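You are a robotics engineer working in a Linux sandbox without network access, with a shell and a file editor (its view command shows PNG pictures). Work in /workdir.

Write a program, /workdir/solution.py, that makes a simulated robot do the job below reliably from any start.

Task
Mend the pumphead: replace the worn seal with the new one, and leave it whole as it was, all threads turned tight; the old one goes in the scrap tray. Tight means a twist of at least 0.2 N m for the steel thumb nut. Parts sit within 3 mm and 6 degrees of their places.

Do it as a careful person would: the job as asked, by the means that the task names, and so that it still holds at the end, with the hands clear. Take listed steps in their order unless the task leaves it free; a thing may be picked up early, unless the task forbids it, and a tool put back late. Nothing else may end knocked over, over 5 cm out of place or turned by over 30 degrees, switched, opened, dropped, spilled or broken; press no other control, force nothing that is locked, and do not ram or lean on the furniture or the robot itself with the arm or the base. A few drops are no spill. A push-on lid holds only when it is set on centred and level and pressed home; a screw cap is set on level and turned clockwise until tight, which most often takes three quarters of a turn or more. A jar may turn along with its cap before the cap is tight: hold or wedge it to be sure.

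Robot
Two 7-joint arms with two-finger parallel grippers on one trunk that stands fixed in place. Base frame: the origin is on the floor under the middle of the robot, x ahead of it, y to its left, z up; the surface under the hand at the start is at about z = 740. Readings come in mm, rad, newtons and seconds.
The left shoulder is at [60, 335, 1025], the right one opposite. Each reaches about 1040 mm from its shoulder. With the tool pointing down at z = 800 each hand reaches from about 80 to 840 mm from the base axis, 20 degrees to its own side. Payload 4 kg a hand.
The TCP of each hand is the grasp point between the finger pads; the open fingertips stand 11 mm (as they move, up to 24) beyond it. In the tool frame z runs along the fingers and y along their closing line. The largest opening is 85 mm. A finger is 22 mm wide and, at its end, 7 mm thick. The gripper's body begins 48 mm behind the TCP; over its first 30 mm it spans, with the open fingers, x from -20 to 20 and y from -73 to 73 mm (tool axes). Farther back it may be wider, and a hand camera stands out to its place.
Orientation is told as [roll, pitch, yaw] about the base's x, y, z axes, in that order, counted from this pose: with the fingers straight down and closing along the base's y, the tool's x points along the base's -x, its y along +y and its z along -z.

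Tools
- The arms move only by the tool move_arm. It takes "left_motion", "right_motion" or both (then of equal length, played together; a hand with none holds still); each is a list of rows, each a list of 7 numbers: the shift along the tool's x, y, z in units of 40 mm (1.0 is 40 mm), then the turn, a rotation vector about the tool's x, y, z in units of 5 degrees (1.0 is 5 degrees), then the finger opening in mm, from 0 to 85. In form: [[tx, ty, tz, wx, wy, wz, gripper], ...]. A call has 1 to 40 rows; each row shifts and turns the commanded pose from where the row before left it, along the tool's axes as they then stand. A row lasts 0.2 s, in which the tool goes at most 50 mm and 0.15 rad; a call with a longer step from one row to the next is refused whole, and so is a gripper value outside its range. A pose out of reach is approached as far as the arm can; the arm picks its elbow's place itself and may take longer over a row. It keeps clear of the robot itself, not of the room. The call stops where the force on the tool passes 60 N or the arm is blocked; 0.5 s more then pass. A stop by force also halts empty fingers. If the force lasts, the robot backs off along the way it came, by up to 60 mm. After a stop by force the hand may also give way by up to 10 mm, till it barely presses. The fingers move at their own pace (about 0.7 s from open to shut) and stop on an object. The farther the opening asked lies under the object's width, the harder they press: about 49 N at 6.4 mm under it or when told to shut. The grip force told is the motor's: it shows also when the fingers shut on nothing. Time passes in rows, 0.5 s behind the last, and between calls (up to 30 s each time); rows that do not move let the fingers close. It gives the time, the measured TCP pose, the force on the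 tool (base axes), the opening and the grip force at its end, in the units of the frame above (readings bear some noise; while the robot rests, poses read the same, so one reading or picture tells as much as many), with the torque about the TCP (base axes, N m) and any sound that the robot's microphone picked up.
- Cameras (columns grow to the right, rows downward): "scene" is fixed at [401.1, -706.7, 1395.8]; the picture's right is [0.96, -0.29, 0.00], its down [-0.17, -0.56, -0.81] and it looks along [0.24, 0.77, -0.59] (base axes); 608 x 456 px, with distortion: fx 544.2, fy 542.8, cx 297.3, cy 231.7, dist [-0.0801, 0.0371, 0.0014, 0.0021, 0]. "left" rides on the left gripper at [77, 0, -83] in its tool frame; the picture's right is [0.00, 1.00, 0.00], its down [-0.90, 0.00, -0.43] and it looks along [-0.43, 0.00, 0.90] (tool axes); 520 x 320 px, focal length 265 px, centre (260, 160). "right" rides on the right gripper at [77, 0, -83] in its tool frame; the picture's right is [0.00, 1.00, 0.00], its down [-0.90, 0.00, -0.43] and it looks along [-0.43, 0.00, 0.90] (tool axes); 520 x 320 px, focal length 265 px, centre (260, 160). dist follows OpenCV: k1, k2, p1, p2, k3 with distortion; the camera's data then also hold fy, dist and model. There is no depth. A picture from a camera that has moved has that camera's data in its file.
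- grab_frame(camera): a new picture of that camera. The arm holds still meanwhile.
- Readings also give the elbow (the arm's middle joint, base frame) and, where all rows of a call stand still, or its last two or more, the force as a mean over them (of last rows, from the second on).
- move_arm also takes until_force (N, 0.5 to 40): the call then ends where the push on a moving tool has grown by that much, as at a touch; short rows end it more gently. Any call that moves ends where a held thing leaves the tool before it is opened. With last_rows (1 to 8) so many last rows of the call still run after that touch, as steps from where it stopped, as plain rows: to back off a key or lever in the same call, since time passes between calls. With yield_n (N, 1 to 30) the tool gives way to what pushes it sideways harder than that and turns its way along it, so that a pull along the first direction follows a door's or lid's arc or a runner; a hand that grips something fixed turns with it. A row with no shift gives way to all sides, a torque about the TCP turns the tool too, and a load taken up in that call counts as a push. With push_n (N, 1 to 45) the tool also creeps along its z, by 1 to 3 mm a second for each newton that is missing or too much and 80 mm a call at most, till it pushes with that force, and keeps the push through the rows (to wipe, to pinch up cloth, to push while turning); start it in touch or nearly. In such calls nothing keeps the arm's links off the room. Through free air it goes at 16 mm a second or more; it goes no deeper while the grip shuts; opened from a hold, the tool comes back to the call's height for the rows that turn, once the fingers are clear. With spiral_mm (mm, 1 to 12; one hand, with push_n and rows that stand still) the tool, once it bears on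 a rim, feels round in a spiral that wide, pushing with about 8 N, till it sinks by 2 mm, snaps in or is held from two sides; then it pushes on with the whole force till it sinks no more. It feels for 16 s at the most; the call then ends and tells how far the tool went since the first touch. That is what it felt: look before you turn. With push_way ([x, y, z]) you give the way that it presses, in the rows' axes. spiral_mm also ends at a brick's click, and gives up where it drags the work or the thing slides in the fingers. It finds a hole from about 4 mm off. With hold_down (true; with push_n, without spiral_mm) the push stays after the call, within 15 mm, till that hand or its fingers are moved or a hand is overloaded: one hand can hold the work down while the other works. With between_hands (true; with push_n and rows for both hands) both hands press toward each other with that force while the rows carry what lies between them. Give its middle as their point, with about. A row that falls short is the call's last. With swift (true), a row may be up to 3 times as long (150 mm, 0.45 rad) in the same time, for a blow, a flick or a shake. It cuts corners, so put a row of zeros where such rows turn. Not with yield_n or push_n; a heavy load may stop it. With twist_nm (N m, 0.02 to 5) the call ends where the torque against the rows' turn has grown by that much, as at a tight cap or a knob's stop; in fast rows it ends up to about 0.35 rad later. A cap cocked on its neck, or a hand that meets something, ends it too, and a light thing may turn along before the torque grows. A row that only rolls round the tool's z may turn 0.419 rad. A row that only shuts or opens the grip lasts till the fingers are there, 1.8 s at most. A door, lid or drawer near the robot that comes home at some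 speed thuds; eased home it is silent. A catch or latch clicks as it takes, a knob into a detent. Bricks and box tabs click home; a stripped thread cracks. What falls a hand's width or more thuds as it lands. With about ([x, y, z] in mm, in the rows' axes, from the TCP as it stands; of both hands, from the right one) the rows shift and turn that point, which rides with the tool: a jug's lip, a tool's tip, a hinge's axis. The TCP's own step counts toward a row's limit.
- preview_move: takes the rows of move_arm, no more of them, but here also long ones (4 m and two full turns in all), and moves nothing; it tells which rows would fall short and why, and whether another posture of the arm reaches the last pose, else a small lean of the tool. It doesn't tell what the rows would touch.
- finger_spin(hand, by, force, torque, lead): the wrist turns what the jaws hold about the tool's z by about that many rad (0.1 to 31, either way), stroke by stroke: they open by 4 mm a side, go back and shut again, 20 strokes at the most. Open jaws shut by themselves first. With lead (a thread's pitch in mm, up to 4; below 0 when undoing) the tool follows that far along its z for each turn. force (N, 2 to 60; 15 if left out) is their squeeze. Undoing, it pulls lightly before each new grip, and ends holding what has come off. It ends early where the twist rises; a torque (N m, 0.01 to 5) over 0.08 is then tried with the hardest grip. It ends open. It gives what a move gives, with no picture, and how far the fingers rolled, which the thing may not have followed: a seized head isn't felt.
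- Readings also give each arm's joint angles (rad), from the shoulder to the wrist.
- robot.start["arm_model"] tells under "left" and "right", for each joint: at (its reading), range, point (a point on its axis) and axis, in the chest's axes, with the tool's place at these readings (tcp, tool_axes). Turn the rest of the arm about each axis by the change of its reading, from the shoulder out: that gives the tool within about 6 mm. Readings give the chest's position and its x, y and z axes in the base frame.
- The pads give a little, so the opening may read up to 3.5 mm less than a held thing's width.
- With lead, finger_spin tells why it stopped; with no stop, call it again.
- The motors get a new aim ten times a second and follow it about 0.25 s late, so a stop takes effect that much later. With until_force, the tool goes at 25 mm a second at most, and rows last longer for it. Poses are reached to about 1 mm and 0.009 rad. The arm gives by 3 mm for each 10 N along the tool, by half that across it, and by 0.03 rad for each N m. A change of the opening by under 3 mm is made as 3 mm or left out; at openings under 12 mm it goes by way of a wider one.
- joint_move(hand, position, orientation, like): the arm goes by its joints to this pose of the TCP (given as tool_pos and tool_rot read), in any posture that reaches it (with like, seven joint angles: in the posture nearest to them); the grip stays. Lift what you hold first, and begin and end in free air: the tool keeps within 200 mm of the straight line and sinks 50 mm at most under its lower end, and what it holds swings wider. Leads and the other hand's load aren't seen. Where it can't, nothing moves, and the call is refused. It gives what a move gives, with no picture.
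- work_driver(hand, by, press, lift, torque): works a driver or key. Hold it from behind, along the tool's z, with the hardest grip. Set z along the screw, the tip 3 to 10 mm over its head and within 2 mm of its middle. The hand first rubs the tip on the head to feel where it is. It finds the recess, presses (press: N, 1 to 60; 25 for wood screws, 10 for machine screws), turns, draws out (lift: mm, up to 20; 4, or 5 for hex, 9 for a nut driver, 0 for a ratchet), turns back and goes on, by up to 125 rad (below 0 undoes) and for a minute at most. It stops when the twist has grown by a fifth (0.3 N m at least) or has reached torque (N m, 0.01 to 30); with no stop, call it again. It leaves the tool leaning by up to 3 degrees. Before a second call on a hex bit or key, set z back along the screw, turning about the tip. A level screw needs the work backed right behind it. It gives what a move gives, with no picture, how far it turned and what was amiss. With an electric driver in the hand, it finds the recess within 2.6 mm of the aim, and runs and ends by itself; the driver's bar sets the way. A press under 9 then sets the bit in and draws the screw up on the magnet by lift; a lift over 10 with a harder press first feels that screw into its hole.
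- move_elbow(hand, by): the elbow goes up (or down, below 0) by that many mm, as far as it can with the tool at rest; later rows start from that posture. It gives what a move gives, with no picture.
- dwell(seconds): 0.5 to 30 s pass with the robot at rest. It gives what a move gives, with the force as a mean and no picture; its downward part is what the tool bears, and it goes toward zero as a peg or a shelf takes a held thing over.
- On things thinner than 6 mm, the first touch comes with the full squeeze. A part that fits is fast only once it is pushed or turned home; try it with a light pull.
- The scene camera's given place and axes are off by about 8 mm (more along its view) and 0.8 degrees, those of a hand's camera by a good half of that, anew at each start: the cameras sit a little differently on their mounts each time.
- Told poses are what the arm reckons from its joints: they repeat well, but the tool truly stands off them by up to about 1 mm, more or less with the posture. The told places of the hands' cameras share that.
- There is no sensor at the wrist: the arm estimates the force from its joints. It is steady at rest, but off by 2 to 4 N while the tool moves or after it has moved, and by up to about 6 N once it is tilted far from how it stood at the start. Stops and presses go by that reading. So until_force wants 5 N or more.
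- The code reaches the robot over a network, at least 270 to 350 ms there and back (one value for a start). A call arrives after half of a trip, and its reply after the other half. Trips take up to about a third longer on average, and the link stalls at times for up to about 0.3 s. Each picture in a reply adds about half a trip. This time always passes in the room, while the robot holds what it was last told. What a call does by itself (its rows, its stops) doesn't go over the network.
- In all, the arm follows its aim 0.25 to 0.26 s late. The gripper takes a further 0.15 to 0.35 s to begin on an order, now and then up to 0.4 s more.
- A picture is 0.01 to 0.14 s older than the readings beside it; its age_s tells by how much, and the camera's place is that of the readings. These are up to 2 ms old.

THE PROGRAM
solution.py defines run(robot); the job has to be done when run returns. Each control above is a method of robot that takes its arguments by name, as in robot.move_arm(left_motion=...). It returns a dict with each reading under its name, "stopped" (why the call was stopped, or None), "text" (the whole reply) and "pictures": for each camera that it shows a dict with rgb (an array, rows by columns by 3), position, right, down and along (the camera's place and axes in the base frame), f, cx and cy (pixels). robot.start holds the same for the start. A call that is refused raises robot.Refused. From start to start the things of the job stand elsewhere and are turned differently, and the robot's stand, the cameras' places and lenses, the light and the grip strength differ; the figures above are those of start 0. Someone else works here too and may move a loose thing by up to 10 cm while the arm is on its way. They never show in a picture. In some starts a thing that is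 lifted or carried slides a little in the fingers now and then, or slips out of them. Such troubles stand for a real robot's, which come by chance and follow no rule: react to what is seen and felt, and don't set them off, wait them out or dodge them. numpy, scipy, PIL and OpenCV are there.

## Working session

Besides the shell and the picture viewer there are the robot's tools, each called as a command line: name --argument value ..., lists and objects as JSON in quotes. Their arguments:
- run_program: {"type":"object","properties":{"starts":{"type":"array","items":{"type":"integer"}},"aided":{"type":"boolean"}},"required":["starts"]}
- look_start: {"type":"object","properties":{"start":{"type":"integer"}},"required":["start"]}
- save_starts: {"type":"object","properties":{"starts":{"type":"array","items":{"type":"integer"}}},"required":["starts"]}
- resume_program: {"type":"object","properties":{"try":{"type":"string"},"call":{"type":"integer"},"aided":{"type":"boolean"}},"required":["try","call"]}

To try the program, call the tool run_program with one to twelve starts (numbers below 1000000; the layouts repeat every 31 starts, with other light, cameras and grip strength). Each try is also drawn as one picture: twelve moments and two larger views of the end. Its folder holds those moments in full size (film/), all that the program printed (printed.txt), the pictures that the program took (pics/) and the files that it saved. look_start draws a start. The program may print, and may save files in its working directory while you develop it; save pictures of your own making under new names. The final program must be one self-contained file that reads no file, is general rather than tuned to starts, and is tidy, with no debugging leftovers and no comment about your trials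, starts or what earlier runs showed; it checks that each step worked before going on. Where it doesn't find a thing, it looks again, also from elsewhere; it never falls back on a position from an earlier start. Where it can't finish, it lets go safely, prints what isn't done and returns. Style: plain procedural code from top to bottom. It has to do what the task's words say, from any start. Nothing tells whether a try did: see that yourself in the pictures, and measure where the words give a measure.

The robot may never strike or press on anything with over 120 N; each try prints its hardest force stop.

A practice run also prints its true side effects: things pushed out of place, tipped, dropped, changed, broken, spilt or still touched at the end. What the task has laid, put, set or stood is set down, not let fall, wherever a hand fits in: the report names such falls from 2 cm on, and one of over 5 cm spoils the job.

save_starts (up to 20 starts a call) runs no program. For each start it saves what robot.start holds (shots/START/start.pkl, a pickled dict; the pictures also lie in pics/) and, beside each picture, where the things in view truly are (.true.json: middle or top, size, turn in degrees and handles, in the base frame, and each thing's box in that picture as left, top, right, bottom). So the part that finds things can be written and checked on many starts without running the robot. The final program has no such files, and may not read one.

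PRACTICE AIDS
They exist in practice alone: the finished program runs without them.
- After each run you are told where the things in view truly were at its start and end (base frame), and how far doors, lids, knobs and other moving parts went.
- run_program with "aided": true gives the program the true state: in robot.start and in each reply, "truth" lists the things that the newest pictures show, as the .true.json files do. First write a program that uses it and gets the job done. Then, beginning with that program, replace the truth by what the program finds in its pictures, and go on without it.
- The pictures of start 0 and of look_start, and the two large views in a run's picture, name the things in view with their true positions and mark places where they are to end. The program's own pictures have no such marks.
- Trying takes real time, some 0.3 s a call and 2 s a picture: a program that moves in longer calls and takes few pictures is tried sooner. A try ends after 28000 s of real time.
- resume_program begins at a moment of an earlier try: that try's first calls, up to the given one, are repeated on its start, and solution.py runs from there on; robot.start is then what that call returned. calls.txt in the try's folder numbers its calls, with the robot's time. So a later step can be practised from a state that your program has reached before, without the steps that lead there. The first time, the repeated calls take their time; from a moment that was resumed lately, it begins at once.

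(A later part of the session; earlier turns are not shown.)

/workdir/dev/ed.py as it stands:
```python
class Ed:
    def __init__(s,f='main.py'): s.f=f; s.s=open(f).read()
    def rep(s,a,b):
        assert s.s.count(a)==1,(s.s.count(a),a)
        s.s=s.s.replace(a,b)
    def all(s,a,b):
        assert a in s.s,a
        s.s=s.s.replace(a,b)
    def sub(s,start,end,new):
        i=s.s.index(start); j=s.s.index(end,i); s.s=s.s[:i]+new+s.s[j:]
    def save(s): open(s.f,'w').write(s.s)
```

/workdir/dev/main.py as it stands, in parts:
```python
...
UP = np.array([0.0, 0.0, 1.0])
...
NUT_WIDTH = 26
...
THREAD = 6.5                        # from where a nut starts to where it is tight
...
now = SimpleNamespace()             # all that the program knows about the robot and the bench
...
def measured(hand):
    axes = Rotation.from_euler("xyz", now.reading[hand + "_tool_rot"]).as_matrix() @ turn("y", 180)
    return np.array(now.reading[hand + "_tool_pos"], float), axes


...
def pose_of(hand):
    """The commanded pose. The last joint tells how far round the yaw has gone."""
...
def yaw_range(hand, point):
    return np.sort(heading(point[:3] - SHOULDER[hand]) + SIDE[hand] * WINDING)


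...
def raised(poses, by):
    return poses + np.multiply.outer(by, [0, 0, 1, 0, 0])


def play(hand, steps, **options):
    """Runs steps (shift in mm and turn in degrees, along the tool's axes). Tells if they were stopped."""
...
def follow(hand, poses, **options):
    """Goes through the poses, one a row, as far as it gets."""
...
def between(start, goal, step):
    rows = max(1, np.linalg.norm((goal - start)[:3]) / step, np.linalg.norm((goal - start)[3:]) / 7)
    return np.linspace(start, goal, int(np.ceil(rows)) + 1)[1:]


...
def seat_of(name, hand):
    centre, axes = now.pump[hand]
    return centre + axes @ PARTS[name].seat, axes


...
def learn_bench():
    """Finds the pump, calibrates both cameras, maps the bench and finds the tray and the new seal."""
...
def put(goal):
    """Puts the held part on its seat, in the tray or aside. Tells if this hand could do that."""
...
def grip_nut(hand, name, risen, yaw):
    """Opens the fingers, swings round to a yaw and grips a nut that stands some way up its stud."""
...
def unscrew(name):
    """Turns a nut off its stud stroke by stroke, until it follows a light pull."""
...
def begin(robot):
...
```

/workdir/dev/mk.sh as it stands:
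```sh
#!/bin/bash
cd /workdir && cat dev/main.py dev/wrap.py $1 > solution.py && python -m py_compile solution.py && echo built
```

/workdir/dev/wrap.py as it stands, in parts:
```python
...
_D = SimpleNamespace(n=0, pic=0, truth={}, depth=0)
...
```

```bash
cd /workdir; grep -h "spiral_mm" runs/*/printed.txt | wc -l; grep -h "spiral_mm" runs/*/printed.txt | grep -c STOP; grep -h "spiral_mm" runs/*/printed.txt | cut -c1-420 | tail -12; for f in $(grep -l spiral_mm runs/0[234]*/printed.txt | tail -5); do echo $f; grep -E "^   \[|^==|^The" $f | grep -B2 -A6 spiral_mm | cut -c1-150 | head -12; done
```

```text
70
55
   [323] 829s r n=2 p=[639.   44.8 829.6] r=[  0.3   0.1 -75.2] j7=1.08 F=[0.7 0.  0.7] Tz=0.15 o=17.3 g=50.9 {'push_n': 10, 'spiral_mm': 4} STOP stopped in row 2 (right hand): it sank and bears again, or is held fro ['the right tool went since the first touch: [-0.3, -0.4, -11.0]']
   [379] 981s l n=2 p=[639.   27.2 866.2] r=[-0.6  0.  59.4] j7=1.72 F=[8.8 3.  7.9] Tz=-0.1 o=24.8 g=50.5 {'push_n': 10, 'spiral_mm': 4}  ['the left tool went since the first touch: [-0.2, 0.2, -1.8]']
   [507] 1302s l n=2 p=[639.3  77.3 868.4] r=[ 0.3 -0.1 60. ] j7=1.56 F=[-0.1  1.6  2.9] Tz=0.0 o=25.2 g=50.7 {'push_n': 10, 'spiral_mm': 4} STOP stopped in row 2 (left hand): it sank and bears again, or is held from ['the left tool went since the first touch: [-1.0, 0.2, -5.9]']
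   [499] 1309s l n=2 p=[638.1  76.5 866.9] r=[-0.8  0.3 89. ] j7=1.13 F=[1.2 0.  1.9] Tz=0.21 o=25.9 g=47.6 {'push_n': 10, 'spiral_mm': 4} STOP stopped in row 2 (left hand): it sank and bears again, or is held from ['the left tool went since the first touch: [-0.2, 0.1, -0.4]']
   [298] 798s l n=2 p=[638.2 -49.4 831.4] r=[ -0.1   0.2 105.3] j7=0.70 F=[-0.1 -1.   0.9] Tz=0.13 o=17.3 g=40.9 {'push_n': 10, 'spiral_mm': 4} STOP stopped in row 2 (left hand): it sank and bears again, or is held from ['the left tool went since the first touch: [-1.4, -0.2, -11.8]']
   [317] 852s l n=2 p=[638.5 -48.8 828. ] r=[-0.2 -0.4 90.1] j7=0.95 F=[-0.6  0.1 -1.8] Tz=0.05 o=33.6 g=40.7 {'push_n': 10, 'spiral_mm': 4} STOP stopped in row 2 (left hand): it sank and bears again, or is held from ['the left tool went since the first touch: [-0.2, 0.1, -50.1]']
   [353] 933s r n=2 p=[638.2 -74.5 866.9] r=[  -0.1    0.1 -179.9] j7=-0.77 F=[ 2.2 -0.1  0. ] Tz=0.11 o=25.3 g=40.8 {'push_n': 10, 'spiral_mm': 4} STOP stopped in row 2 (right hand): it sank and bears again, or is held fro ['the right tool went since the first touch: [-1.2, 0.2, -5.9]']
   [309] 844s r n=2 p=[ 638.7 -100.4  829.6] r=[  0.2  -0.2 -74.6] j7=0.98 F=[-0.1  0.5  1.2] Tz=-0.03 o=18.0 g=40.8 {'push_n': 10, 'spiral_mm': 4} STOP stopped in row 2 (right hand): it sank and bears again, or is held fro ['the right tool went since the first touch: [-0.7, -0.2, -11.4]']
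   [345] 946s r n=2 p=[ 637.  -100.   852.1] r=[  1.3   1.1 -89.7] j7=0.79 F=[9.3 4.9 5.8] Tz=-0.19 o=21.6 g=40.5 {'push_n': 10, 'spiral_mm': 4}  ['the right tool went since the first touch: [-1.2, -1.4, -0.1]']
   [363] 983s r n=2 p=[ 638.5 -125.1  868.6] r=[ -0.5   0.  -74.6] j7=1.09 F=[-0.4  1.9  0.7] Tz=-0.16 o=25.2 g=40.6 {'push_n': 10, 'spiral_mm': 4} STOP stopped in row 2 (right hand): it sank and bears again, or is held fro ['the right tool went since the first touch: [-0.6, -0.6, -5.6]']
   [429] 1061s r n=2 p=[637.3 -24.  866.7] r=[  0.3  -0.7 -60.9] j7=1.32 F=[ 7.3 -4.   6.8] Tz=0.05 o=24.8 g=52.0 {'push_n': 10, 'spiral_mm': 4}  ['the right tool went since the first touch: [-0.2, 0.1, -2.0]']
   [270] 725s r n=2 p=[688.1 -99.7 830.8] r=[  0.4  -0.1 -74.8] j7=1.12 F=[-2.  -0.6 -0.1] Tz=0.1 o=17.6 g=45.4 {'push_n': 10, 'spiral_mm': 4} STOP stopped in row 2 (right hand): it sank and bears again, or is held fro ['the right tool went since the first touch: [-0.5, -0.1, -11.1]']
runs/038_start123/printed.txt
   [497] 1299s l n=2 p=[637.2  75.1 883.7] r=[ 0.1  0.  89.9] j7=1.12 F=[ 1.3 -0.7 -0.1] Tz=0.04 o=25.9 g=47.9   
   [498] 1302s l n=9 p=[639.   75.4 874.1] r=[-0.2  0.  89.9] j7=1.12 F=[ 0.8 -0.8  1.1] Tz=-0.18 o=25.9 g=47.7 {'until_force': 7.0} STOP stopped in r
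   [499] 1309s l n=2 p=[638.1  76.5 866.9] r=[-0.8  0.3 89. ] j7=1.13 F=[1.2 0.  1.9] Tz=0.21 o=25.9 g=47.6 {'push_n': 10, 'spiral_mm': 4} STOP stoppe
   [500] 1311s l n=2 p=[638.1  76.5 866.9] r=[-0.8  0.3 89. ] j7=1.13 F=[ 0.2 -0.4  1.8] Tz=0.19 o=41.0 g=0.1   
   [501] 1312s l n=2 p=[638.1  76.5 866.9] r=[-0.8  0.3 89. ] j7=1.13 F=[ 0.  -0.4  1.9] Tz=0.18 o=41.0 g=0.1   
   [502] 1313s l n=1 p=[636.8  74.9 869.9] r=[-0.1  0.  89. ] j7=1.13 F=[ 0.2 -0.3  0.5] Tz=-0.06 o=41.0 g=0.0   
   [503] 1317s l n=10 p=[637.1  74.7 870.7] r=[  0.2  -0.1 -61.8] j7=-1.99 F=[ 0.6 -1.5  1.6] Tz=-0.03 o=41.8 g=0.1   
   [504] 1318s l n=1 p=[637.1  75.2 870.4] r=[  0.2   0.  -62. ] j7=-1.99 F=[ 0.6 -1.1  1.8] Tz=0.04 o=41.0 g=0.1   
   [505] 1320s l n=2 p=[637.9  75.4 870.8] r=[  0.3   0.  -62. ] j7=-1.99 F=[ 2.5 -0.7  1.7] Tz=0.08 o=25.9 g=47.5   
runs/041_start136/printed.txt
   [296] 790s l n=2 p=[639.4 -48.5 882.8] r=[  0.2   0.  105.4] j7=0.71 F=[ 0.  -0.7  1.2] Tz=0.08 o=17.3 g=41.2   
   [297] 794s l n=24 p=[639.4 -48.9 842.7] r=[  0.2   0.  105.3] j7=0.70 F=[-0.4  1.5  1.3] Tz=0.12 o=17.3 g=41.2 {'until_force': 7.0} STOP stopped in
   [298] 798s l n=2 p=[638.2 -49.4 831.4] r=[ -0.1   0.2 105.3] j7=0.70 F=[-0.1 -1.   0.9] Tz=0.13 o=17.3 g=40.9 {'push_n': 10, 'spiral_mm': 4} STOP s
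   [299] 800s l n=5 p=[638.5 -49.6 831.3] r=[ -0.2   0.3 105.3] j7=0.70 F=[-4.8  2.6 14.7] Tz=0.13 o=17.3 g=41.0 {'until_force': 18}  
   [300] 802s l n=2 p=[638.5 -49.5 831.4] r=[ -0.1   0.2 105.3] j7=0.70 F=[-0.1  0.   0.5] Tz=0.18 o=33.3 g=0.0   
   [301] 804s l n=4 p=[638.2 -49.2 879.1] r=[ -0.1   0.2 105.3] j7=0.70 F=[0.4 0.2 0.3] Tz=0.01 o=33.3 g=0.1   
   [302] 809s l n=17 p=[ 449.5  459.3 1029.1] r=[-0.4  0.  60. ] j7=2.36 F=[-0.2  1.   1.2] Tz=0.06 o=33.3 g=0.1   
   [303] 814s r n=14 p=[638.3 -49.7 883. ] r=[  0.2   0.3 -56.2] j7=1.26 F=[ 0.8  0.6 -0.2] Tz=0.0 o=60.5 g=0.2   
   [304] picture right
--
   [315] 844s l n=2 p=[639.4 -49.  888.5] r=[ 0.1 -0.5 90.4] j7=0.95 F=[-0.6  0.5 -5. ] Tz=0.09 o=33.6 g=40.5   
   [316] 847s l n=27 p=[638.5 -48.8 878.3] r=[ 0.1 -0.5 90.4] j7=0.95 F=[-0.6  0.2 -2.4] Tz=0.0 o=33.6 g=40.8 {'until_force': 7.0} STOP stopped in row
runs/041_start137/printed.txt
   [307] 835s r n=2 p=[639.6 -99.5 882.4] r=[  0.1   0.  -74.6] j7=1.01 F=[-2.   2.3 -0.5] Tz=0.03 o=18.0 g=40.8   
   [308] 840s r n=24 p=[ 639.  -100.3  840.6] r=[  0.1  -0.1 -74.6] j7=0.99 F=[-0.7 -0.2 -0.6] Tz=0.1 o=18.0 g=40.9 {'until_force': 7.0} STOP stopped 
   [309] 844s r n=2 p=[ 638.7 -100.4  829.6] r=[  0.2  -0.2 -74.6] j7=0.98 F=[-0.1  0.5  1.2] Tz=-0.03 o=18.0 g=40.8 {'push_n': 10, 'spiral_mm': 4} ST
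   [310] 846s r n=4 p=[ 638.7 -100.5  829.5] r=[  0.4  -0.2 -74.6] j7=0.98 F=[-3.6 -1.  12.6] Tz=-0.05 o=18.0 g=41.0 {'until_force': 18}  
   [311] 848s r n=2 p=[ 638.7 -100.6  829.6] r=[  0.2  -0.2 -74.6] j7=0.98 F=[ 0.1  1.4 -0.3] Tz=0.0 o=32.8 g=0.0   
   [312] 850s r n=4 p=[ 639.  -100.6  880. ] r=[  0.3  -0.2 -74.6] j7=1.02 F=[-0.8  1.6 -2.3] Tz=0.06 o=32.8 g=0.0   
   [313] 851s r n=3 p=[638.8 -98.6 882.4] r=[ -0.1   0.1 -60. ] j7=1.27 F=[-1.1  0.6 -1. ] Tz=-0.07 o=59.6 g=0.2   
   [314] picture right
== head block -> seat at call 314, 851s
--
   [343] 926s r n=2 p=[638.8 -98.5 883.9] r=[  0.   -0.3 -89.5] j7=0.81 F=[-1.1 -0.3 -1.2] Tz=-0.05 o=21.6 g=40.8   
   [344] 928s r n=15 p=[638.4 -98.4 872.3] r=[  0.1  -0.2 -89.6] j7=0.80 F=[-0.2 -0.8 -1.4] Tz=0.0 o=21.6 g=40.7 {'until_force': 7.0} STOP stopped in 
runs/041_start139/printed.txt
   [427] 1040s r n=2 p=[637.9 -23.6 884.4] r=[ -0.1  -0.2 -60.4] j7=1.34 F=[-1.5  1.2 -0.3] Tz=0.01 o=25.2 g=52.2   
   [428] 1043s r n=9 p=[638.1 -23.6 874.2] r=[ -0.1  -0.2 -60.4] j7=1.34 F=[0.1 1.3 2.2] Tz=0.0 o=25.2 g=51.5 {'until_force': 7.0} STOP stopped in row
   [429] 1061s r n=2 p=[637.3 -24.  866.7] r=[  0.3  -0.7 -60.9] j7=1.32 F=[ 7.3 -4.   6.8] Tz=0.05 o=24.8 g=52.0 {'push_n': 10, 'spiral_mm': 4}  ['th
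   [430] 1063s r n=2 p=[637.4 -24.1 866.7] r=[  0.3  -0.6 -60.9] j7=1.32 F=[-0.6  1.8  0. ] Tz=0.04 o=40.8 g=0.1   
   [431] 1064s r n=2 p=[637.4 -24.1 866.7] r=[  0.3  -0.6 -60.9] j7=1.32 F=[-0.6  1.8  0. ] Tz=0.04 o=40.8 g=0.0   
   [432] 1065s r n=1 p=[629.5 -17.  856.2] r=[  0.   -0.3 -60.4] j7=1.31 F=[-0.6  1.3  1.9] Tz=0.05 o=40.8 g=0.1   
   [433] 1067s r n=4 p=[629.6 -18.8 856.9] r=[-0.3  0.1 16.2] j7=2.49 F=[-1.6  0.3  4.3] Tz=0.0 o=40.8 g=0.7   
   [434] 1068s r n=1 p=[636.3 -23.4 868.4] r=[ 0.  -0.1 16.2] j7=2.52 F=[-1.5  1.6  1.4] Tz=0.09 o=40.8 g=0.0   
   [435] 1070s r n=2 p=[636.8 -24.7 868.2] r=[-0.2 -0.1 16.2] j7=2.52 F=[-0.5 -1.3  1.7] Tz=0.06 o=26.0 g=51.6   
runs/041_start146/printed.txt
   [268] 717s r n=2 p=[688.8 -99.4 882.8] r=[  0.   -0.1 -74.7] j7=1.16 F=[-1.5 -1.4 -0.8] Tz=0.04 o=17.6 g=44.8   
   [269] 722s r n=24 p=[688.4 -99.8 841.7] r=[ -0.1  -0.1 -74.7] j7=1.13 F=[-2.1 -0.8  0.2] Tz=0.18 o=17.6 g=44.8 {'until_force': 7.0} STOP stopped in
   [270] 725s r n=2 p=[688.1 -99.7 830.8] r=[  0.4  -0.1 -74.8] j7=1.12 F=[-2.  -0.6 -0.1] Tz=0.1 o=17.6 g=45.4 {'push_n': 10, 'spiral_mm': 4} STOP st
   [271] 727s r n=4 p=[688.3 -99.7 830.7] r=[  0.1   0.2 -74.8] j7=1.13 F=[-5.9 -2.4 13.1] Tz=0.05 o=17.6 g=45.0 {'until_force': 18}  
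   [272] 729s r n=2 p=[688.1 -99.7 830.8] r=[  0.1   0.2 -74.8] j7=1.13 F=[-1.6 -0.2 -1. ] Tz=0.08 o=33.5 g=0.0   
   [273] 731s r n=4 p=[688.6 -99.9 879.7] r=[  0.2   0.2 -74.8] j7=1.16 F=[-0.8 -0.9  0.1] Tz=-0.15 o=33.5 g=0.1   
   [274] 732s r n=3 p=[ 688.3 -100.1  881.4] r=[  0.1   0.1 -91.9] j7=0.88 F=[-1.5  0.  -0.3] Tz=0.11 o=60.5 g=0.1   
   [275] picture right
== head block -> seat at call 275, 732s
```

```bash
cd /workdir; python3 - <<'E'
import glob,re
for f in sorted(glob.glob('runs/*/printed.txt')):
    L=[l for l in open(f) if l.startswith('   [')]
    for i,l in enumerate(L):
        if 'spiral_mm' in l and 'STOP' not in l:
            print(f[5:-12])
            for m in L[i-1:i+5]:
                m=re.sub(r'j7=\S+ |Tz=\S+ |g=\S+','',m.strip()); m=m.replace("{'push_n': 10, 'spiral_mm': 4}",'SPIRAL').replace("tool went since the first touch",'')
                print('   ',re.sub(r' +',' ',m)[:135])
E
```

```text
021_start25
    [477] 1199s r n=9 p=[688.2 -74.6 872.6] r=[ 0. -0.2 -105.3] F=[-0.1 0.9 -1.5] o=25.2 {'until_force': 7.0} STOP stopped in row 8 (right 
    [478] 1217s r n=2 p=[687.1 -75.3 866.7] r=[ 1.1 0.9 -104.8] F=[14. 2.5 5.6] o=25.2 SPIRAL ['the right : [-0.5, -0.3, -1.4]']
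    [479] 1218s r n=4 p=[678.8 -74. 875.6] r=[ 0.2 0.4 -104.8] F=[ 0.2 -1.1 -1.2] o=25.2 
    [480] 1220s r n=7 p=[681. -74.6 873.8] r=[ 0.2 0.4 -104.8] F=[-0.7 3. 2.5] o=25.2 {'until_force': 7.0} STOP stopped in row 5 (right han
    [481] 1221s r n=2 p=[679.9 -75. 881.9] r=[ -0.1 0.2 -104.8] F=[ 0.5 0.4 -1.4] o=25.2 
    [482] 1224s r n=7 p=[589. -69.7 884.4] r=[ -0.3 0.2 -60.1] F=[ 1.7 0.5 -0.3] o=25.2 
021_start3
    [306] 822s l n=15 p=[639.1 148.4 872.3] r=[ 0. 0.2 89.5] F=[ 0.7 -0.2 1.8] o=21.8 {'until_force': 7.0} STOP stopped in row 7 (left hand
    [307] 840s l n=2 p=[638.6 148.1 851.8] r=[-0.4 0.1 89.8] F=[1.8 0.6 9.2] o=21.8 SPIRAL ['the left : [-0.6, -0.3, -0.1]']
    [308] 842s l n=4 p=[637.5 148.5 860.7] r=[-0.2 0.3 89.7] F=[ 5.2 1. -0.9] o=21.8 
    [309] 844s l n=6 p=[637.7 148.4 851.9] r=[-0.3 0.1 89.8] F=[3.2 1. 1.1] o=21.8 {'until_force': 7.0} STOP stopped in row 6 (left hand): 
    [310] 846s l n=4 p=[637.7 148.4 851.9] r=[-0.2 0.1 89.8] F=[2.9 1.1 2.2] o=21.8 {'until_force': 8} STOP stopped in row 4 (left hand): t
    [311] 847s l n=2 p=[636.7 147.4 851.3] r=[ 0.5 -0.1 89.6] F=[0.8 0. 1.4] o=37.8 
021_start3
    [327] 875s l n=9 p=[639.6 122.6 876.1] r=[-0.4 -0.4 29.4] F=[0. 0.5 2.4] o=25.6 {'until_force': 7.0} STOP stopped in row 8 (left hand):
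    [328] 893s l n=2 p=[637.9 123.5 866. ] r=[ 0. -0.8 26.2] F=[-5.4 2.3 11.6] o=25.3 SPIRAL ['the left : [-0.3, -0.1, -1.7]']
    [329] 894s l n=4 p=[639. 124.9 874.5] r=[ 0.4 -0.7 26.1] F=[0. 0.5 0.1] o=25.3 
    [330] 896s l n=5 p=[638.1 123.6 866. ] r=[ 0.3 -0.2 28.5] F=[0.4 0.4 1.4] o=25.3 {'until_force': 7.0} STOP stopped in row 5 (left hand)
    [331] 898s l n=2 p=[638.4 122.7 866.1] r=[ 0.3 -0.2 28.5] F=[-0.2 0.7 1.3] o=41.9 
    [332] 899s l n=2 p=[638.4 122.7 866.2] r=[ 0.3 -0.2 28.5] F=[-0.4 0.8 1.3] o=41.9 
022_start2
    [286] 723s r n=27 p=[688.7 -99.3 877.3] r=[ -0.1 -0.1 -90.1] F=[ 0.1 -0.8 -4.5] o=33.6 {'until_force': 7.0} STOP stopped in row 7 (righ
    [287] 744s r n=2 p=[687.9 -99.4 828.3] r=[ 0.4 -0.5 -89.8] F=[ 4.2 -2.3 0.3] o=33.6 SPIRAL ['the right : [-0.4, 0.2, -0.1]']
    [288] 746s r n=24 p=[688. -99.4 828.1] r=[ 0.3 -0.5 -89.9] F=[ 1.3 -1.2 -2.1] o=33.6 {'until_force': 8} STOP stopped in row 4 (right ha
    [289] 747s r n=2 p=[688. -99.4 828.3] r=[ 0.3 -0.5 -89.9] F=[ 0.6 -0.9 -0.7] o=50.4 
    [290] 749s r n=2 p=[688.4 -98.8 855.2] r=[ 0.2 -0.4 -89.8] F=[ 1.2 0.8 -1.4] o=50.4 
    [291] 750s r n=3 p=[ 687.5 -100.1 925.7] r=[ 0.3 0. -91.8] F=[ 0.2 -1.4 -1.9] o=60.4 
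023_start11
    [395] 958s r n=9 p=[688.2 -74.4 872.2] r=[ 0.1 0. -75.1] F=[-0.1 -1.7 0.6] o=25.2 {'until_force': 7.0} STOP stopped in row 8 (right han
    [396] 976s r n=2 p=[688.1 -75.2 865.5] r=[ 0.1 -0.1 -74.5] F=[ 2.7 -2.2 8.1] o=24.8 SPIRAL ['the right : [-0.1, 0.1, -1.7]']
    [397] 978s r n=2 p=[688.1 -75.2 865.6] r=[ 0.1 -0.1 -74.5] F=[-0.6 0. 1.8] o=42.0 
    [398] 980s r n=2 p=[688.1 -75.2 865.5] r=[ 0.1 -0.1 -74.5] F=[-0.5 0. 1.8] o=42.0 
    [399] 981s r n=1 p=[684.8 -73.6 856.6] r=[ -0.4 -0.4 -74.6] F=[-0.2 0.2 1.8] o=42.0 
    [400] 983s r n=4 p=[685.1 -73.9 856.9] r=[-0.3 0.4 10.2] F=[-2. -0.9 2.6] o=42.0 
028_start35
    [328] 916s l n=28 p=[637.4 50.2 863.4] r=[ 0.1 0.5 89.8] F=[ 2.3 -0.3 -5.8] o=33.6 {'until_force': 7.0} STOP stopped in row 14 (left ha
    [329] 936s l n=2 p=[638.3 51.1 829. ] r=[ 0.5 0.4 89.5] F=[-4.5 1.3 4.9] o=33.6 SPIRAL ['the left : [0.6, 1.3, 0.0]']
    [330] 938s l n=18 p=[638.2 51.1 829. ] r=[ 0.4 0.6 89.5] F=[-1.8 0.8 -0.1] o=33.6 {'until_force': 8} STOP stopped in row 4 (left hand):
    [331] 940s l n=2 p=[638.2 51.1 828.9] r=[ 0.3 0.6 89.5] F=[ 0. 0.7 -0.3] o=49.6 
    [332] 942s l n=2 p=[640. 52.4 856. ] r=[ 0. 0.1 89.5] F=[ 0.2 0.7 -1.3] o=49.6 
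    [333] 943s l n=2 p=[639. 50.5 926.1] r=[-0.1 -0.2 86.4] F=[ 0.6 -0.3 -0.8] o=60.4 
034_start53
    [1307] 4623s r n=27 p=[687.1 -99.7 832.7] r=[ 0.2 0.2 -89.7] F=[ 2.4 2. -6.7] o=33.7 {'until_force': 7.0} STOP stopped in row 24 (right
    [1308] 4640s r n=2 p=[688.1 -99.1 828.3] r=[ 0.1 -0.1 -89.9] F=[-3. -0.9 3. ] o=33.7 SPIRAL ['the right : [1.2, 0.6, -0.2]']
    [1309] 4642s r n=6 p=[687.8 -99.4 828.3] r=[ 0. -0.1 -89.3] F=[-1. 0.2 -2.3] o=33.7 {'until_force': 8} STOP stopped in row 4 (right han
    [1310] 4644s r n=2 p=[687.9 -98.1 828.2] r=[ 0. -0.1 -89.3] F=[ 0.1 0.2 -1.9] o=49.6 
    [1311] 4645s r n=2 p=[688.2 -97.8 855.5] r=[ 0. -0.1 -89.3] F=[ 0.7 0.5 -0.6] o=49.6 
    [1312] 4646s r n=3 p=[686.8 -98.1 925.3] r=[ 0. -0.1 -91.5] F=[ 1.2 -0.2 -0.9] o=60.5 
034_start61
    [309] 809s r n=10 p=[637.5 49.5 829. ] r=[ -0.1 -5.1 104.8] F=[ 0.8 -0.4 4. ] o=17.3 {'until_force': 7.0} STOP stopped in row 9 (right 
    [310] 827s r n=2 p=[637.3 49.7 828.8] r=[ -0.4 -5.1 104.2] F=[ 6. -1.2 6.4] o=17.3 SPIRAL ['the right : [-0.3, 0.2, 0.0]']
    [311] 828s r n=5 p=[637.6 49.8 828.3] r=[ -0.6 -5.1 104.2] F=[ 0.9 -4.9 21.5] o=17.3 {'until_force': 18}
    [312] 831s r n=2 p=[637.5 49.4 828.6] r=[ -0.7 -5. 104.2] F=[1.7 0. 2.6] o=33.3 
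    [313] 833s r n=4 p=[634.1 51.6 875.5] r=[ 0. -5.3 104.7] F=[0.7 0. 1.1] o=33.3 
    [314] 839s r n=28 p=[ 448.1 -459.5 1031.1] r=[ -0.2 0.1 -60.1] F=[1.3 0.8 0.9] o=33.3 
035_start102
    [259] 664s l n=27 p=[639.6 50.2 877.5] r=[ 0.3 0.1 90. ] F=[-2.6 1.9 -4.1] o=33.6 {'until_force': 7.0} STOP stopped in row 7 (left hand
    [260] 686s l n=2 p=[639.1 50.1 827.7] r=[ 0.1 0.4 90.3] F=[-5.9 3.2 7. ] o=33.6 SPIRAL ['the left : [-0.4, -0.1, -0.4]']
    [261] 687s l n=24 p=[639.1 50.1 827.7] r=[ 0. 0.4 90.3] F=[-3.3 2.1 -0.9] o=33.6 {'until_force': 8} STOP stopped in row 4 (left hand): 
    [262] 690s l n=2 p=[639.1 50.1 827.7] r=[-0.1 0.4 90.3] F=[-1.7 1. 0.1] o=49.6 
    [263] 691s l n=2 p=[640.6 50.2 855.3] r=[-0.1 0.4 90.4] F=[-4.2 1.4 0.5] o=49.6 
    [264] 692s l n=3 p=[640.3 50.9 926. ] r=[-0.2 -0.2 86.5] F=[-2.6 1. -0.9] o=60.5 
035_start107
    [290] 753s r n=9 p=[638.2 -75. 873.7] r=[0.3 0. 0.5] F=[-2. -1.6 -0.3] o=25.2 {'until_force': 7.0} STOP stopped in row 8 (right hand): 
    [291] 771s r n=2 p=[637.5 -74.9 867.4] r=[ 0.1 -0.3 -0.2] F=[ 4. -0.3 6.5] o=25.2 SPIRAL ['the right : [-0.2, 0.0, -1.6]']
    [292] 773s r n=2 p=[637.5 -74.9 867.4] r=[ 0.1 -0.2 -0.2] F=[-0.4 -1.3 1.3] o=40.8 
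    [293] 774s r n=2 p=[637.5 -74.9 867.4] r=[ 0.1 -0.2 -0.2] F=[-0.5 -1.3 1.1] o=40.8 
    [294] 776s r n=1 p=[635.4 -75.8 857.3] r=[ 0. 0.2 -0.2] F=[-0.6 -2.9 3.8] o=40.8 
    [295] 777s r n=1 p=[635.9 -76. 857.3] r=[-0.1 0.2 11.6] F=[-1.2 -1.6 3.5] o=40.8 
035_start111
    [403] 995s l n=9 p=[639.6 74.8 876.3] r=[ 0.2 0.1 -90.3] F=[ 0.5 -1.3 0.7] o=25.2 {'until_force': 7.0} STOP stopped in row 8 (left hand
    [404] 1012s l n=2 p=[637.6 75. 866.4] r=[ 0.4 0.1 -90.2] F=[-6.9 2. 11.9] o=24.8 SPIRAL ['the left : [-0.2, 0.0, -1.5]']
    [405] 1014s l n=2 p=[637.6 75.1 866.5] r=[ 0.4 0.1 -90.2] F=[ 0.2 -0.2 0.3] o=40.8 
    [406] 1015s l n=2 p=[637.6 75.1 866.5] r=[ 0.4 0.1 -90.2] F=[ 0.2 -0.1 0.2] o=40.8 
    [407] 1016s l n=1 p=[637.2 75.5 852.2] r=[ 0. 0.2 -90.2] F=[-0.1 -1.1 0.4] o=40.8 
    [408] 1018s l n=2 p=[637.5 75.8 852.3] r=[ 0.2 0.2 -61.8] F=[-0.5 -1.7 0.5] o=40.8 
038_start121
    [378] 963s l n=9 p=[639.4 26.6 873.2] r=[ 0.1 -0.2 60.1] F=[-2.2 1. -0.4] o=25.2 {'until_force': 7.0} STOP stopped in row 8 (left hand)
    [379] 981s l n=2 p=[639. 27.2 866.2] r=[-0.6 0. 59.4] F=[8.8 3. 7.9] o=24.8 SPIRAL ['the left : [-0.2, 0.2, -1.8]']
    [380] 983s l n=2 p=[639.1 27.2 866.2] r=[-0.6 0. 59.5] F=[-0.2 0.7 1.7] o=40.9 
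    [381] 984s l n=2 p=[639.1 27.2 866.1] r=[-0.6 0. 59.5] F=[-0.2 0.7 1.7] o=40.9 
    [382] 985s l n=1 p=[632.2 23.5 855.6] r=[-0.1 0.7 59.4] F=[-0.5 1.6 1.1] o=40.9 
    [383] 990s l n=11 p=[633.7 23.6 856. ] r=[ -0.1 -0.6 -65.6] F=[-0.8 1.6 3.7] o=41.2 
041_start137
    [344] 928s r n=15 p=[638.4 -98.4 872.3] r=[ 0.1 -0.2 -89.6] F=[-0.2 -0.8 -1.4] o=21.6 {'until_force': 7.0} STOP stopped in row 7 (right
    [345] 946s r n=2 p=[ 637. -100. 852.1] r=[ 1.3 1.1 -89.7] F=[9.3 4.9 5.8] o=21.6 SPIRAL ['the right : [-1.2, -1.4, -0.1]']
    [346] 948s r n=12 p=[637. -99.8 852.1] r=[ 1.4 1.1 -89.7] F=[0.7 2.1 0.4] o=21.6 {'until_force': 8} STOP stopped in row 4 (right hand):
    [347] 950s r n=2 p=[636.9 -99.8 852.1] r=[ 1.4 1.1 -89.7] F=[ 0.3 2.2 -0.1] o=36.8 
    [348] 951s r n=1 p=[637.2 -99.7 866.7] r=[ -0.1 1.2 -89.7] F=[ 0. 1.7 -0.2] o=36.8 
    [349] 953s r n=2 p=[638.6 -98.4 931.4] r=[ 0. 0.2 -90.2] F=[ 0.7 0.4 -1.4] o=59.6 
041_start139
    [428] 1043s r n=9 p=[638.1 -23.6 874.2] r=[ -0.1 -0.2 -60.4] F=[0.1 1.3 2.2] o=25.2 {'until_force': 7.0} STOP stopped in row 8 (right h
    [429] 1061s r n=2 p=[637.3 -24. 866.7] r=[ 0.3 -0.7 -60.9] F=[ 7.3 -4. 6.8] o=24.8 SPIRAL ['the right : [-0.2, 0.1, -2.0]']
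    [430] 1063s r n=2 p=[637.4 -24.1 866.7] r=[ 0.3 -0.6 -60.9] F=[-0.6 1.8 0. ] o=40.8 
    [431] 1064s r n=2 p=[637.4 -24.1 866.7] r=[ 0.3 -0.6 -60.9] F=[-0.6 1.8 0. ] o=40.8 
    [432] 1065s r n=1 p=[629.5 -17. 856.2] r=[ 0. -0.3 -60.4] F=[-0.6 1.3 1.9] o=40.8 
    [433] 1067s r n=4 p=[629.6 -18.8 856.9] r=[-0.3 0.1 16.2] F=[-1.6 0.3 4.3] o=40.8 
```

```bash
cd /workdir/dev; cat > e15.py <<'E'
from ed import Ed
e = Ed()
e.rep('''        play(hand, np.zeros((2, 6)), push_n=10, spiral_mm=4)
''', '''        if not play(hand, np.zeros((2, 6)), push_n=10, spiral_mm=4):
            lower(hand, pose, past=9)  # only a stop brings the commanded pose back to the measured one
''')
e.save()
E
PYTHONPATH=. python3 e15.py; cat > spiraldrill.py <<'E'

# ======== spiral drill (development only) ========
_ph = push_home
def push_home(hand, pose):
    global lower
    real = lower
    def once(h, g, **k):
        global lower
        lower = real
        if _D.k % 2 == 0:
            real(h, g, **k)
        else:
            follow(h, between(pose_of(h), raised(g, 6), 2.5), until_force=7.0); now.aim[h] = measured(h)
        return 5.0
    lower = once
    _ph(hand, pose)
def screw_on(hand, name):
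    last, first = yaw_range(hand, seat_of(name, hand)[0])
    print('DRILL want', seat_of(name, hand)[0] + UP * (THREAD + 20.5))
    grip_nut(hand, name, THREAD, first - 100)
    now.hold = SimpleNamespace(name=name, width=NUT_WIDTH, offset=UP * 20.5, lean=0.0, facing=0, tip=0)
def _run(robot):
    begin(robot)
    learn_bench()
    unscrew('inlet nut')
    for _D.k in range(4):
        put('seat')
E
cd ..; dev/mk.sh dev/spiraldrill.py
```

```text
built
```

run_program --starts '[244,242,248,251]' --aided true

```text
start 244: the program ran to its end; ended at 390 s after 140 calls; force stops 0; side effects: ph nut0 is still touched; picture: runs/046_start244/film.png
truly, at the start (base frame, mm): wash housing middle [638.0, 50.0, 789.0], turned -90.0 degrees; seal middle [492.0, 157.0, 744.0], turned 138.0 degrees; steel head block middle [638.0, 50.0, 811.0], turned -90.0 degrees; clamp bar middle [638.0, 50.0, 830.0], turned -90.0 degrees; steel thumb nut middle [638.0, 75.0, 842.0], turned -90.0 degrees; steel thumb nut middle [638.0, 25.0, 842.0], turned -90.0 degrees; scrap top [717.0, -100.0, 744.0], turned -95.0 degrees; dark parts board middle [594.0, 288.0, 746.0], turned -83.0 degrees; scrap tray middle [717.0, -100.0, 751.0], turned -95.0 degrees
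truly, at the end (base frame, mm): wash housing middle [638.0, 50.0, 789.0], turned -90.0 degrees; seal middle [492.0, 157.0, 744.0], turned 138.0 degrees; steel head block middle [638.0, 50.0, 811.0], turned -90.0 degrees; clamp bar middle [638.0, 50.0, 830.0], turned -90.0 degrees; steel thumb nut middle [638.0, 75.0, 848.0], turned 88.0 degrees; steel thumb nut middle [638.0, 25.0, 842.0], turned -90.0 degrees; scrap top [717.0, -100.0, 744.0], turned -95.0 degrees; scrap tray middle [717.0, -100.0, 751.0], turned -95.0 degrees; dark parts board middle [594.0, 288.0, 746.0], turned -83.0 degrees; pump leaflet middle [865.0, 203.0, 873.0], turned -76.0 degrees; manifold lid middle [638.0, -760.0, 768.0], turned 180.0 degrees
                                                                                                                                                                                                                                                                                                                                                                                                                                                                                                                                                                                                                                                                                                                                                                                                                                                                                                                                                                                                                                                                                                                                                                                                                                                                                                                                                                                                                                                                                                                                                                                                                                                                                                                              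                                                                                                                                                                                                                                                                                                                                                                                                                                                                                                                                                                                                                                                                                                                                                                                                                                                                    .

start 242: the program ran to its end; ended at 360 s after 123 calls; force stops 0; side effects: ph nut0 is still touched; picture: runs/046_start242/film.png
truly, at the start (base frame, mm): wash housing middle [688.0, -100.0, 789.0], turned -90.0 degrees; seal middle [615.0, 185.0, 752.0], turned -51.0 degrees; steel head block middle [688.0, -100.0, 811.0], turned -90.0 degrees; clamp bar middle [688.0, -100.0, 830.0], turned -90.0 degrees; steel thumb nut middle [688.0, -75.0, 842.0], turned -90.0 degrees; steel thumb nut middle [688.0, -125.0, 842.0], turned -90.0 degrees; scrap top [529.0, -170.0, 744.0], turned 164.0 degrees; scrap tray middle [529.0, -170.0, 751.0], turned 164.0 degrees; dark parts board middle [620.0, 136.0, 746.0], turned -86.0 degrees
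truly, at the end (base frame, mm): wash housing middle [688.0, -100.0, 789.0], turned -90.0 degrees; seal middle [615.0, 185.0, 752.0], turned -51.0 degrees; steel head block middle [688.0, -100.0, 811.0], turned -90.0 degrees; clamp bar middle [688.0, -100.0, 830.0], turned -90.0 degrees; steel thumb nut middle [688.0, -75.0, 848.0], turned -153.0 degrees; steel thumb nut middle [688.0, -125.0, 842.0], turned -90.0 degrees; scrap top [529.0, -170.0, 744.0], turned 164.0 degrees; pump leaflet middle [866.0, -169.0, 873.0], turned -90.0 degrees; scrap tray middle [529.0, -170.0, 751.0], turned 164.0 degrees; dark parts board middle [620.0, 136.0, 746.0], turned -86.0 degrees; red fitting middle [502.0, 537.0, 747.0], turned 90.0 degrees
                                                                                                                                                                                                                                                                                                                                                                                                                                                                                                                                                                                                                                                                                                                                                                                                                                                                                                                                                                                                                                                                                                                                                                                                                                                                                                                                                                                                                                                                                                                                                                                                                                                                                                                     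                                                                                                                                                                                                                                                                                                                                                                                                                                                                                                                                                                                                                                                                                                                                                                                                                                                                             .

start 248: the program ran to its end; ended at 335 s after 109 calls; force stops 0; side effects: ph nut0 is still touched; picture: runs/046_start248/film.png
truly, at the start (base frame, mm): wash housing middle [688.0, -50.0, 789.0], turned -90.0 degrees; seal middle [540.0, 94.0, 744.0], turned -150.0 degrees; steel head block middle [688.0, -50.0, 811.0], turned -90.0 degrees; clamp bar middle [688.0, -50.0, 830.0], turned -90.0 degrees; steel thumb nut middle [688.0, -25.0, 842.0], turned -90.0 degrees; steel thumb nut middle [688.0, -75.0, 842.0], turned -90.0 degrees; scrap top [725.0, -233.0, 744.0], turned -79.0 degrees; dark parts board middle [690.0, 191.0, 746.0], turned -97.0 degrees; scrap tray middle [725.0, -233.0, 751.0], turned -79.0 degrees
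truly, at the end (base frame, mm): wash housing middle [688.0, -50.0, 789.0], turned -90.0 degrees; seal middle [540.0, 94.0, 744.0], turned -150.0 degrees; steel head block middle [688.0, -50.0, 811.0], turned -90.0 degrees; clamp bar middle [688.0, -50.0, 830.0], turned -90.0 degrees; steel thumb nut middle [688.0, -25.0, 848.0], turned -165.0 degrees; steel thumb nut middle [688.0, -75.0, 842.0], turned -90.0 degrees; scrap top [725.0, -233.0, 744.0], turned -79.0 degrees; scrap tray middle [725.0, -233.0, 751.0], turned -79.0 degrees; dark parts board middle [690.0, 191.0, 746.0], turned -97.0 degrees; pump leaflet middle [969.0, -77.0, 873.0], turned -90.0 degrees
                                                                                                                                                                                                                                                                                                                                                                                                                                                                                                                                                                                                                                                                                                                                                                                                                                                                                                                                                                                                                                                                                                                                                                                                                                                                                                                                                                                                                                                                                                                                                                                                                                                                                                                                                                                         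                                                                                                                                                                                                                                                                                                                                                                                                                                                                                                                                                                                                                                                                                                                                                                                                         .

start 251: the program ran to its end; ended at 436 s after 143 calls; force stops 0; side effects: ph nut0 is still touched; picture: runs/046_start251/film.png
truly, at the start (base frame, mm): wash housing middle [638.0, 150.0, 789.0], turned -90.0 degrees; seal middle [745.0, 174.0, 744.0], turned 38.0 degrees; steel head block middle [638.0, 150.0, 811.0], turned -90.0 degrees; clamp bar middle [638.0, 150.0, 830.0], turned -90.0 degrees; steel thumb nut middle [638.0, 175.0, 842.0], turned -90.0 degrees; steel thumb nut middle [638.0, 125.0, 842.0], turned -90.0 degrees; scrap top [672.0, -69.0, 744.0], turned -54.0 degrees; dark parts board middle [535.0, 335.0, 746.0], turned -85.0 degrees
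truly, at the end (base frame, mm): wash housing middle [638.0, 150.0, 789.0], turned -90.0 degrees; seal middle [745.0, 174.0, 744.0], turned 38.0 degrees; steel head block middle [638.0, 150.0, 811.0], turned -90.0 degrees; clamp bar middle [638.0, 150.0, 830.0], turned -90.0 degrees; steel thumb nut middle [638.0, 175.0, 848.0], turned 74.0 degrees; steel thumb nut middle [638.0, 125.0, 842.0], turned -90.0 degrees; scrap top [672.0, -69.0, 744.0], turned -54.0 degrees; dark parts board middle [535.0, 335.0, 746.0], turned -85.0 degrees; pump leaflet middle [895.0, 198.0, 873.0], turned -92.0 degrees; scrap tray middle [672.0, -69.0, 751.0], turned -54.0 degrees; manifold lid middle [638.0, -660.0, 768.0], turned -180.0 degrees
                                                                                                                                                                                                                                                                                                                                                                                                                                                                                                                                                                                                                                                                                                                                                                                                                                                                                                                                                                                                                                                                                                                                                                                                                                                                                                                                                                                                                                                                                                                                                                                                                                                                                                                           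                                                                                                                                                                                                                                                                                                                                                                                                                                                                                                                                                                                                                                                                                                                                                                                                                                                                       .
```

```bash
cd /workdir; cp dev/main_v10.py solution.py; python3 - <<'E'
import glob,re
for f in sorted(glob.glob('runs/046*/printed.txt')):
    L=[l for l in open(f) if l.startswith(('   [','DRILL','Trace','<run'))]
    print(f[5:-12], [('STOP' in l) for l in L if 'spiral_mm' in l], [l for l in L if l.startswith(('Trace','<run'))])
    for i,l in enumerate(L):
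        if 'spiral_mm' in l and 'STOP' not in l:
            for m in L[i:i+6]:
                m=re.sub(r'j7=\S+ |Tz=\S+ |g=\S+|r=\[.*?\]','',m.strip()); m=m.replace("{'push_n': 10, 'spiral_mm': 4}",'SPIRAL').replace("tool went since the first touch",'')
                print('   ',re.sub(r' +',' ',m)[:115])
E
```

```text
046_start242 [False, False] ['Traceback (most recent call last):\n', '<run_path>.Mishap: the arm was stopped: stopped in row 2 (right hand): the arm was blocked; the commanded pose is now the measured one\n']
    [99] 308s r n=2 p=[687.6 -73.7 867. ] F=[ 3.6 -4.1 7.1] o=26.0 SPIRAL ['the right : [-0.1, 0.1, -2.1]']
    [100] 310s r n=4 p=[687.5 -73.7 866.9] F=[0.9 0.5 0.2] o=26.0 {'until_force': 7.0} STOP stopped in row 4 (right han
    [101] 312s r n=2 p=[687.5 -73.7 866.9] F=[ 0.6 0.6 -0.4] o=41.6 
    DRILL want [688.2 -74.5 869. ]
    [102] 313s r n=2 p=[687.5 -73.7 866.9] F=[ 0.3 0.5 -0.5] o=41.6 
    [103] 314s r n=1 p=[688.6 -74.2 869. ] F=[-0.5 -0.7 0.2] o=41.6 
    [112] 344s r n=2 p=[687.9 -74.2 867.2] F=[ 4.1 -2.5 5.5] o=26.0 SPIRAL ['the right : [-0.1, 0.1, -2.0]']
    [113] 346s r n=7 p=[687.9 -74.2 867.2] F=[-0.8 -0.7 -0.4] o=26.0 {'until_force': 7.0} STOP stopped in row 4 (right 
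    [114] 348s r n=2 p=[687.9 -74.1 867.2] F=[-0.8 -0.8 -0.5] o=41.6 
    DRILL want [688.2 -74.5 869. ]
    [115] 349s r n=2 p=[687.9 -74.1 867.2] F=[-0.8 -0.7 -0.6] o=41.6 
    [116] 350s r n=1 p=[688.3 -75. 868.8] F=[-0.6 -0.9 -0.3] o=41.6 
046_start244 [True, True, False, True] []
    [121] 358s l n=2 p=[637.6 76. 868.1] F=[ 4.6 -8.7 5.8] o=25.2 SPIRAL ['the left : [-0.4, 0.1, -1.5]']
    [122] 359s l n=6 p=[637.6 76. 868.1] F=[ 0.4 -1.5 1.2] o=25.2 {'until_force': 7.0} STOP stopped in row 4 (left hand
    [123] 361s l n=2 p=[637.6 76. 868.1] F=[ 0.9 -1.2 0.9] o=41.1 
    DRILL want [639.3 74.9 869.5]
    [124] 362s l n=2 p=[637.6 76. 868.1] F=[ 0.8 -1.1 0.9] o=41.1 
    [125] 363s l n=1 p=[639.4 75.7 869.4] F=[ 1. -0.9 -1.3] o=41.1 
046_start248 [False] ['Traceback (most recent call last):\n', '<run_path>.Mishap: the arm was stopped: stopped in row 2 (right hand): the arm was blocked; the commanded pose is now the measured one\n']
    [98] 319s r n=2 p=[687.4 -24.1 868.1] F=[ 8.7 -1.9 5.6] o=25.1 SPIRAL ['the right : [-0.3, 0.3, -2.2]']
    [99] 321s r n=4 p=[687.4 -24.1 868. ] F=[ 1.5 0. -1.3] o=25.1 {'until_force': 7.0} STOP stopped in row 4 (right han
    [100] 322s r n=2 p=[687.4 -24.1 868.1] F=[ 1.4 -0.5 -1.5] o=41.3 
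    DRILL want [688.2 -24.5 869.4]
    [101] 324s r n=2 p=[687.4 -24.1 868. ] F=[ 1.3 -0.6 -1.5] o=41.3 
    [102] 325s r n=1 p=[688. -24.7 868.9] F=[ 1.4 -1.6 -1.4] o=41.3 
046_start251 [False, False, False, False] []
    [97] 312s l n=2 p=[637.2 174.4 866.6] F=[-0.5 -3.4 8.2] o=25.6 SPIRAL ['the left : [-0.1, 0.4, -2.0]']
    [98] 314s l n=4 p=[637.1 174.4 866.5] F=[-1.7 2.5 3. ] o=25.6 {'until_force': 7.0} STOP stopped in row 4 (left hand
    [99] 316s l n=2 p=[637.1 174.4 866.5] F=[-1.8 2.3 2.1] o=41.2 
    DRILL want [636.5 172.8 868.3]
    [100] 317s l n=2 p=[637.1 174.4 866.5] F=[-1.8 2.3 2.1] o=41.2 
    [101] 318s l n=1 p=[636.9 173.3 867.9] F=[-0.9 1.4 -0.3] o=41.2 
    [110] 350s l n=2 p=[636.9 171.7 865.7] F=[13.5 -6.3 5. ] o=25.2 SPIRAL ['the left : [-0.4, 0.3, -2.4]']
    [111] 351s l n=6 p=[636.9 171.8 865.7] F=[-0.7 -1.3 1.8] o=25.2 {'until_force': 7.0} STOP stopped in row 3 (left ha
    [112] 353s l n=2 p=[636.9 171.8 865.7] F=[-1.2 -1. 1.5] o=40.8 
    DRILL want [636.5 172.8 868.3]
    [113] 354s l n=2 p=[636.9 171.8 865.7] F=[-1.2 -1. 1.5] o=40.8 
    [114] 356s l n=1 p=[636.9 173.1 868.5] F=[-1. -1.8 0.8] o=40.8 
    [123] 388s l n=2 p=[637.3 172.7 866.6] F=[-2.2 -3.9 6.6] o=25.2 SPIRAL ['the left : [0.0, 0.1, -2.0]']
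    [124] 389s l n=4 p=[637.2 172.7 866.6] F=[-1.2 -1.1 0.7] o=25.2 {'until_force': 7.0} STOP stopped in row 4 (left ha
    [125] 391s l n=2 p=[637.2 172.7 866.6] F=[-1. -1.3 0.1] o=41.2 
    DRILL want [636.5 172.8 868.3]
    [126] 392s l n=2 p=[637.2 172.7 866.6] F=[-1. -1.3 0.1] o=41.2 
    [127] 393s l n=1 p=[637. 172.5 867.1] F=[-1.6 -0.4 0.1] o=40.8 
    [136] 425s l n=2 p=[637.6 172.8 866.5] F=[ -7.6 -10.6 11.2] o=25.2 SPIRAL ['the left : [0.2, 0.3, -1.7]']
    [137] 427s l n=7 p=[637.5 172.8 866.5] F=[-0.4 0. 2.9] o=25.2 {'until_force': 7.0} STOP stopped in row 4 (left hand
    [138] 428s l n=2 p=[637.5 172.7 866.5] F=[-0.2 -0.4 2.1] o=41.2 
    DRILL want [636.5 172.8 868.3]
    [139] 430s l n=2 p=[637.5 172.7 866.5] F=[-0.2 -0.4 2.1] o=41.2 
    [140] 431s l n=1 p=[637.5 173.1 867.7] F=[-0.5 0. -0.7] o=41.2 
```

```bash
cd /workdir; for s in 242 248; do grep -E "^   \[|^DRILL|File|Mishap" runs/046_start$s/printed.txt | tail -19 | sed -E 's/j7=\S+ //; s/ +/ /g' | cut -c1-170; echo; done
```

```text
DRILL want [688.2 -74.5 869. ]
 [115] 349s r n=2 p=[687.9 -74.1 867.2] r=[ 0.3 -0.3 -88.8] F=[-0.8 -0.7 -0.6] Tz=0.11 o=41.6 g=0.1 
 [116] 350s r n=1 p=[688.3 -75. 868.8] r=[ -0.1 0.1 -88.8] F=[-0.6 -0.9 -0.3] Tz=0.04 o=41.6 g=0.1 
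 [117] 351s r n=1 p=[688. -74.3 869. ] r=[ -0.1 0.1 -89.9] F=[-0.3 -0.2 -1.4] Tz=0.01 o=41.6 g=0.0 
 [118] 352s r n=1 p=[688. -74.4 869.1] r=[ -0.1 0.1 -89.8] F=[-0.6 -0.2 -1.3] Tz=0.0 o=41.6 g=0.1 
 [119] 354s r n=2 p=[687.9 -74.4 869. ] r=[ -0.1 0.1 -89.8] F=[-1.3 0.4 -1.1] Tz=0.01 o=26.0 g=49.4 
 [120] 355s r n=2 p=[688. -74.3 869.1] r=[ -0.4 0. -89.8] F=[ 4.3 2.8 -15.7] Tz=0.03 o=26.0 g=49.7 
 [121] 356s r n=3 p=[688.1 -74.3 869.2] r=[ -0.8 -0.3 -90.2] F=[ 11.1 5.9 -17.2] Tz=0.03 o=26.0 g=49.7 
 [122] picture right
 [123] 360s r n=2 p=[688.1 -74.4 869.3] r=[ -0.6 -0.1 -90.3] F=[ 2.2 2. -1.2] Tz=0.03 o=26.0 g=49.8 STOP stopped in row 2 (right hand): the arm was blocked; the commanded
 File "solution.py", line 1478, in run
 File "solution.py", line 1507, in _run
 File "solution.py", line 1207, in put
 File "solution.py", line 476, in carry
 File "solution.py", line 396, in glide
 File "solution.py", line 384, in follow
 File "solution.py", line 371, in play
 raise Mishap("the arm was stopped: " + stopped)
<run_path>.Mishap: the arm was stopped: stopped in row 2 (right hand): the arm was blocked; the commanded pose is now the measured one

DRILL want [688.2 -24.5 869.4]
 [101] 324s r n=2 p=[687.4 -24.1 868. ] r=[ 0.5 -0.9 -58.2] F=[ 1.3 -0.6 -1.5] Tz=0.15 o=41.3 g=0.1 
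 [102] 325s r n=1 p=[688. -24.7 868.9] r=[ 0.2 -0.3 -58.2] F=[ 1.4 -1.6 -1.4] Tz=0.08 o=41.3 g=0.0 
 [103] 326s r n=2 p=[688.2 -23.5 868.7] r=[ 0. -0.2 -86.4] F=[ 2. -0.7 -3. ] Tz=0.06 o=41.3 g=0.1 
 [104] 327s r n=1 p=[688.4 -23.9 868.8] r=[ 0.1 -0.2 -86.2] F=[ 2. -0.8 -3. ] Tz=0.06 o=41.3 g=0.2 
 [105] 329s r n=2 p=[688.1 -24.9 869.4] r=[ -0.1 0.1 -86.1] F=[-1.3 -0.4 -1. ] Tz=0.09 o=25.1 g=37.9 
 [106] 330s r n=2 p=[688.2 -24.8 869.5] r=[ -0.4 0. -86.1] F=[ 3.6 2.1 -12.6] Tz=0.1 o=25.1 g=37.1 
 [107] 331s r n=3 p=[688.4 -24.7 869.6] r=[ -1.1 -0.3 -89.8] F=[ 8.2 3.1 -12.7] Tz=0.11 o=25.1 g=38.4 
 [108] picture right
 [109] 335s r n=2 p=[688.3 -24.6 869.7] r=[ -0.7 -0.7 -89.9] F=[-1.5 -1.2 -0.9] Tz=0.15 o=25.1 g=38.0 STOP stopped in row 2 (right hand): the arm was blocked; the command
 File "solution.py", line 1478, in run
 File "solution.py", line 1507, in _run
 File "solution.py", line 1207, in put
 File "solution.py", line 476, in carry
 File "solution.py", line 396, in glide
 File "solution.py", line 384, in follow
 File "solution.py", line 371, in play
 raise Mishap("the arm was stopped: " + stopped)
<run_path>.Mishap: the arm was stopped: stopped in row 2 (right hand): the arm was blocked; the commanded pose is now the measured one
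```

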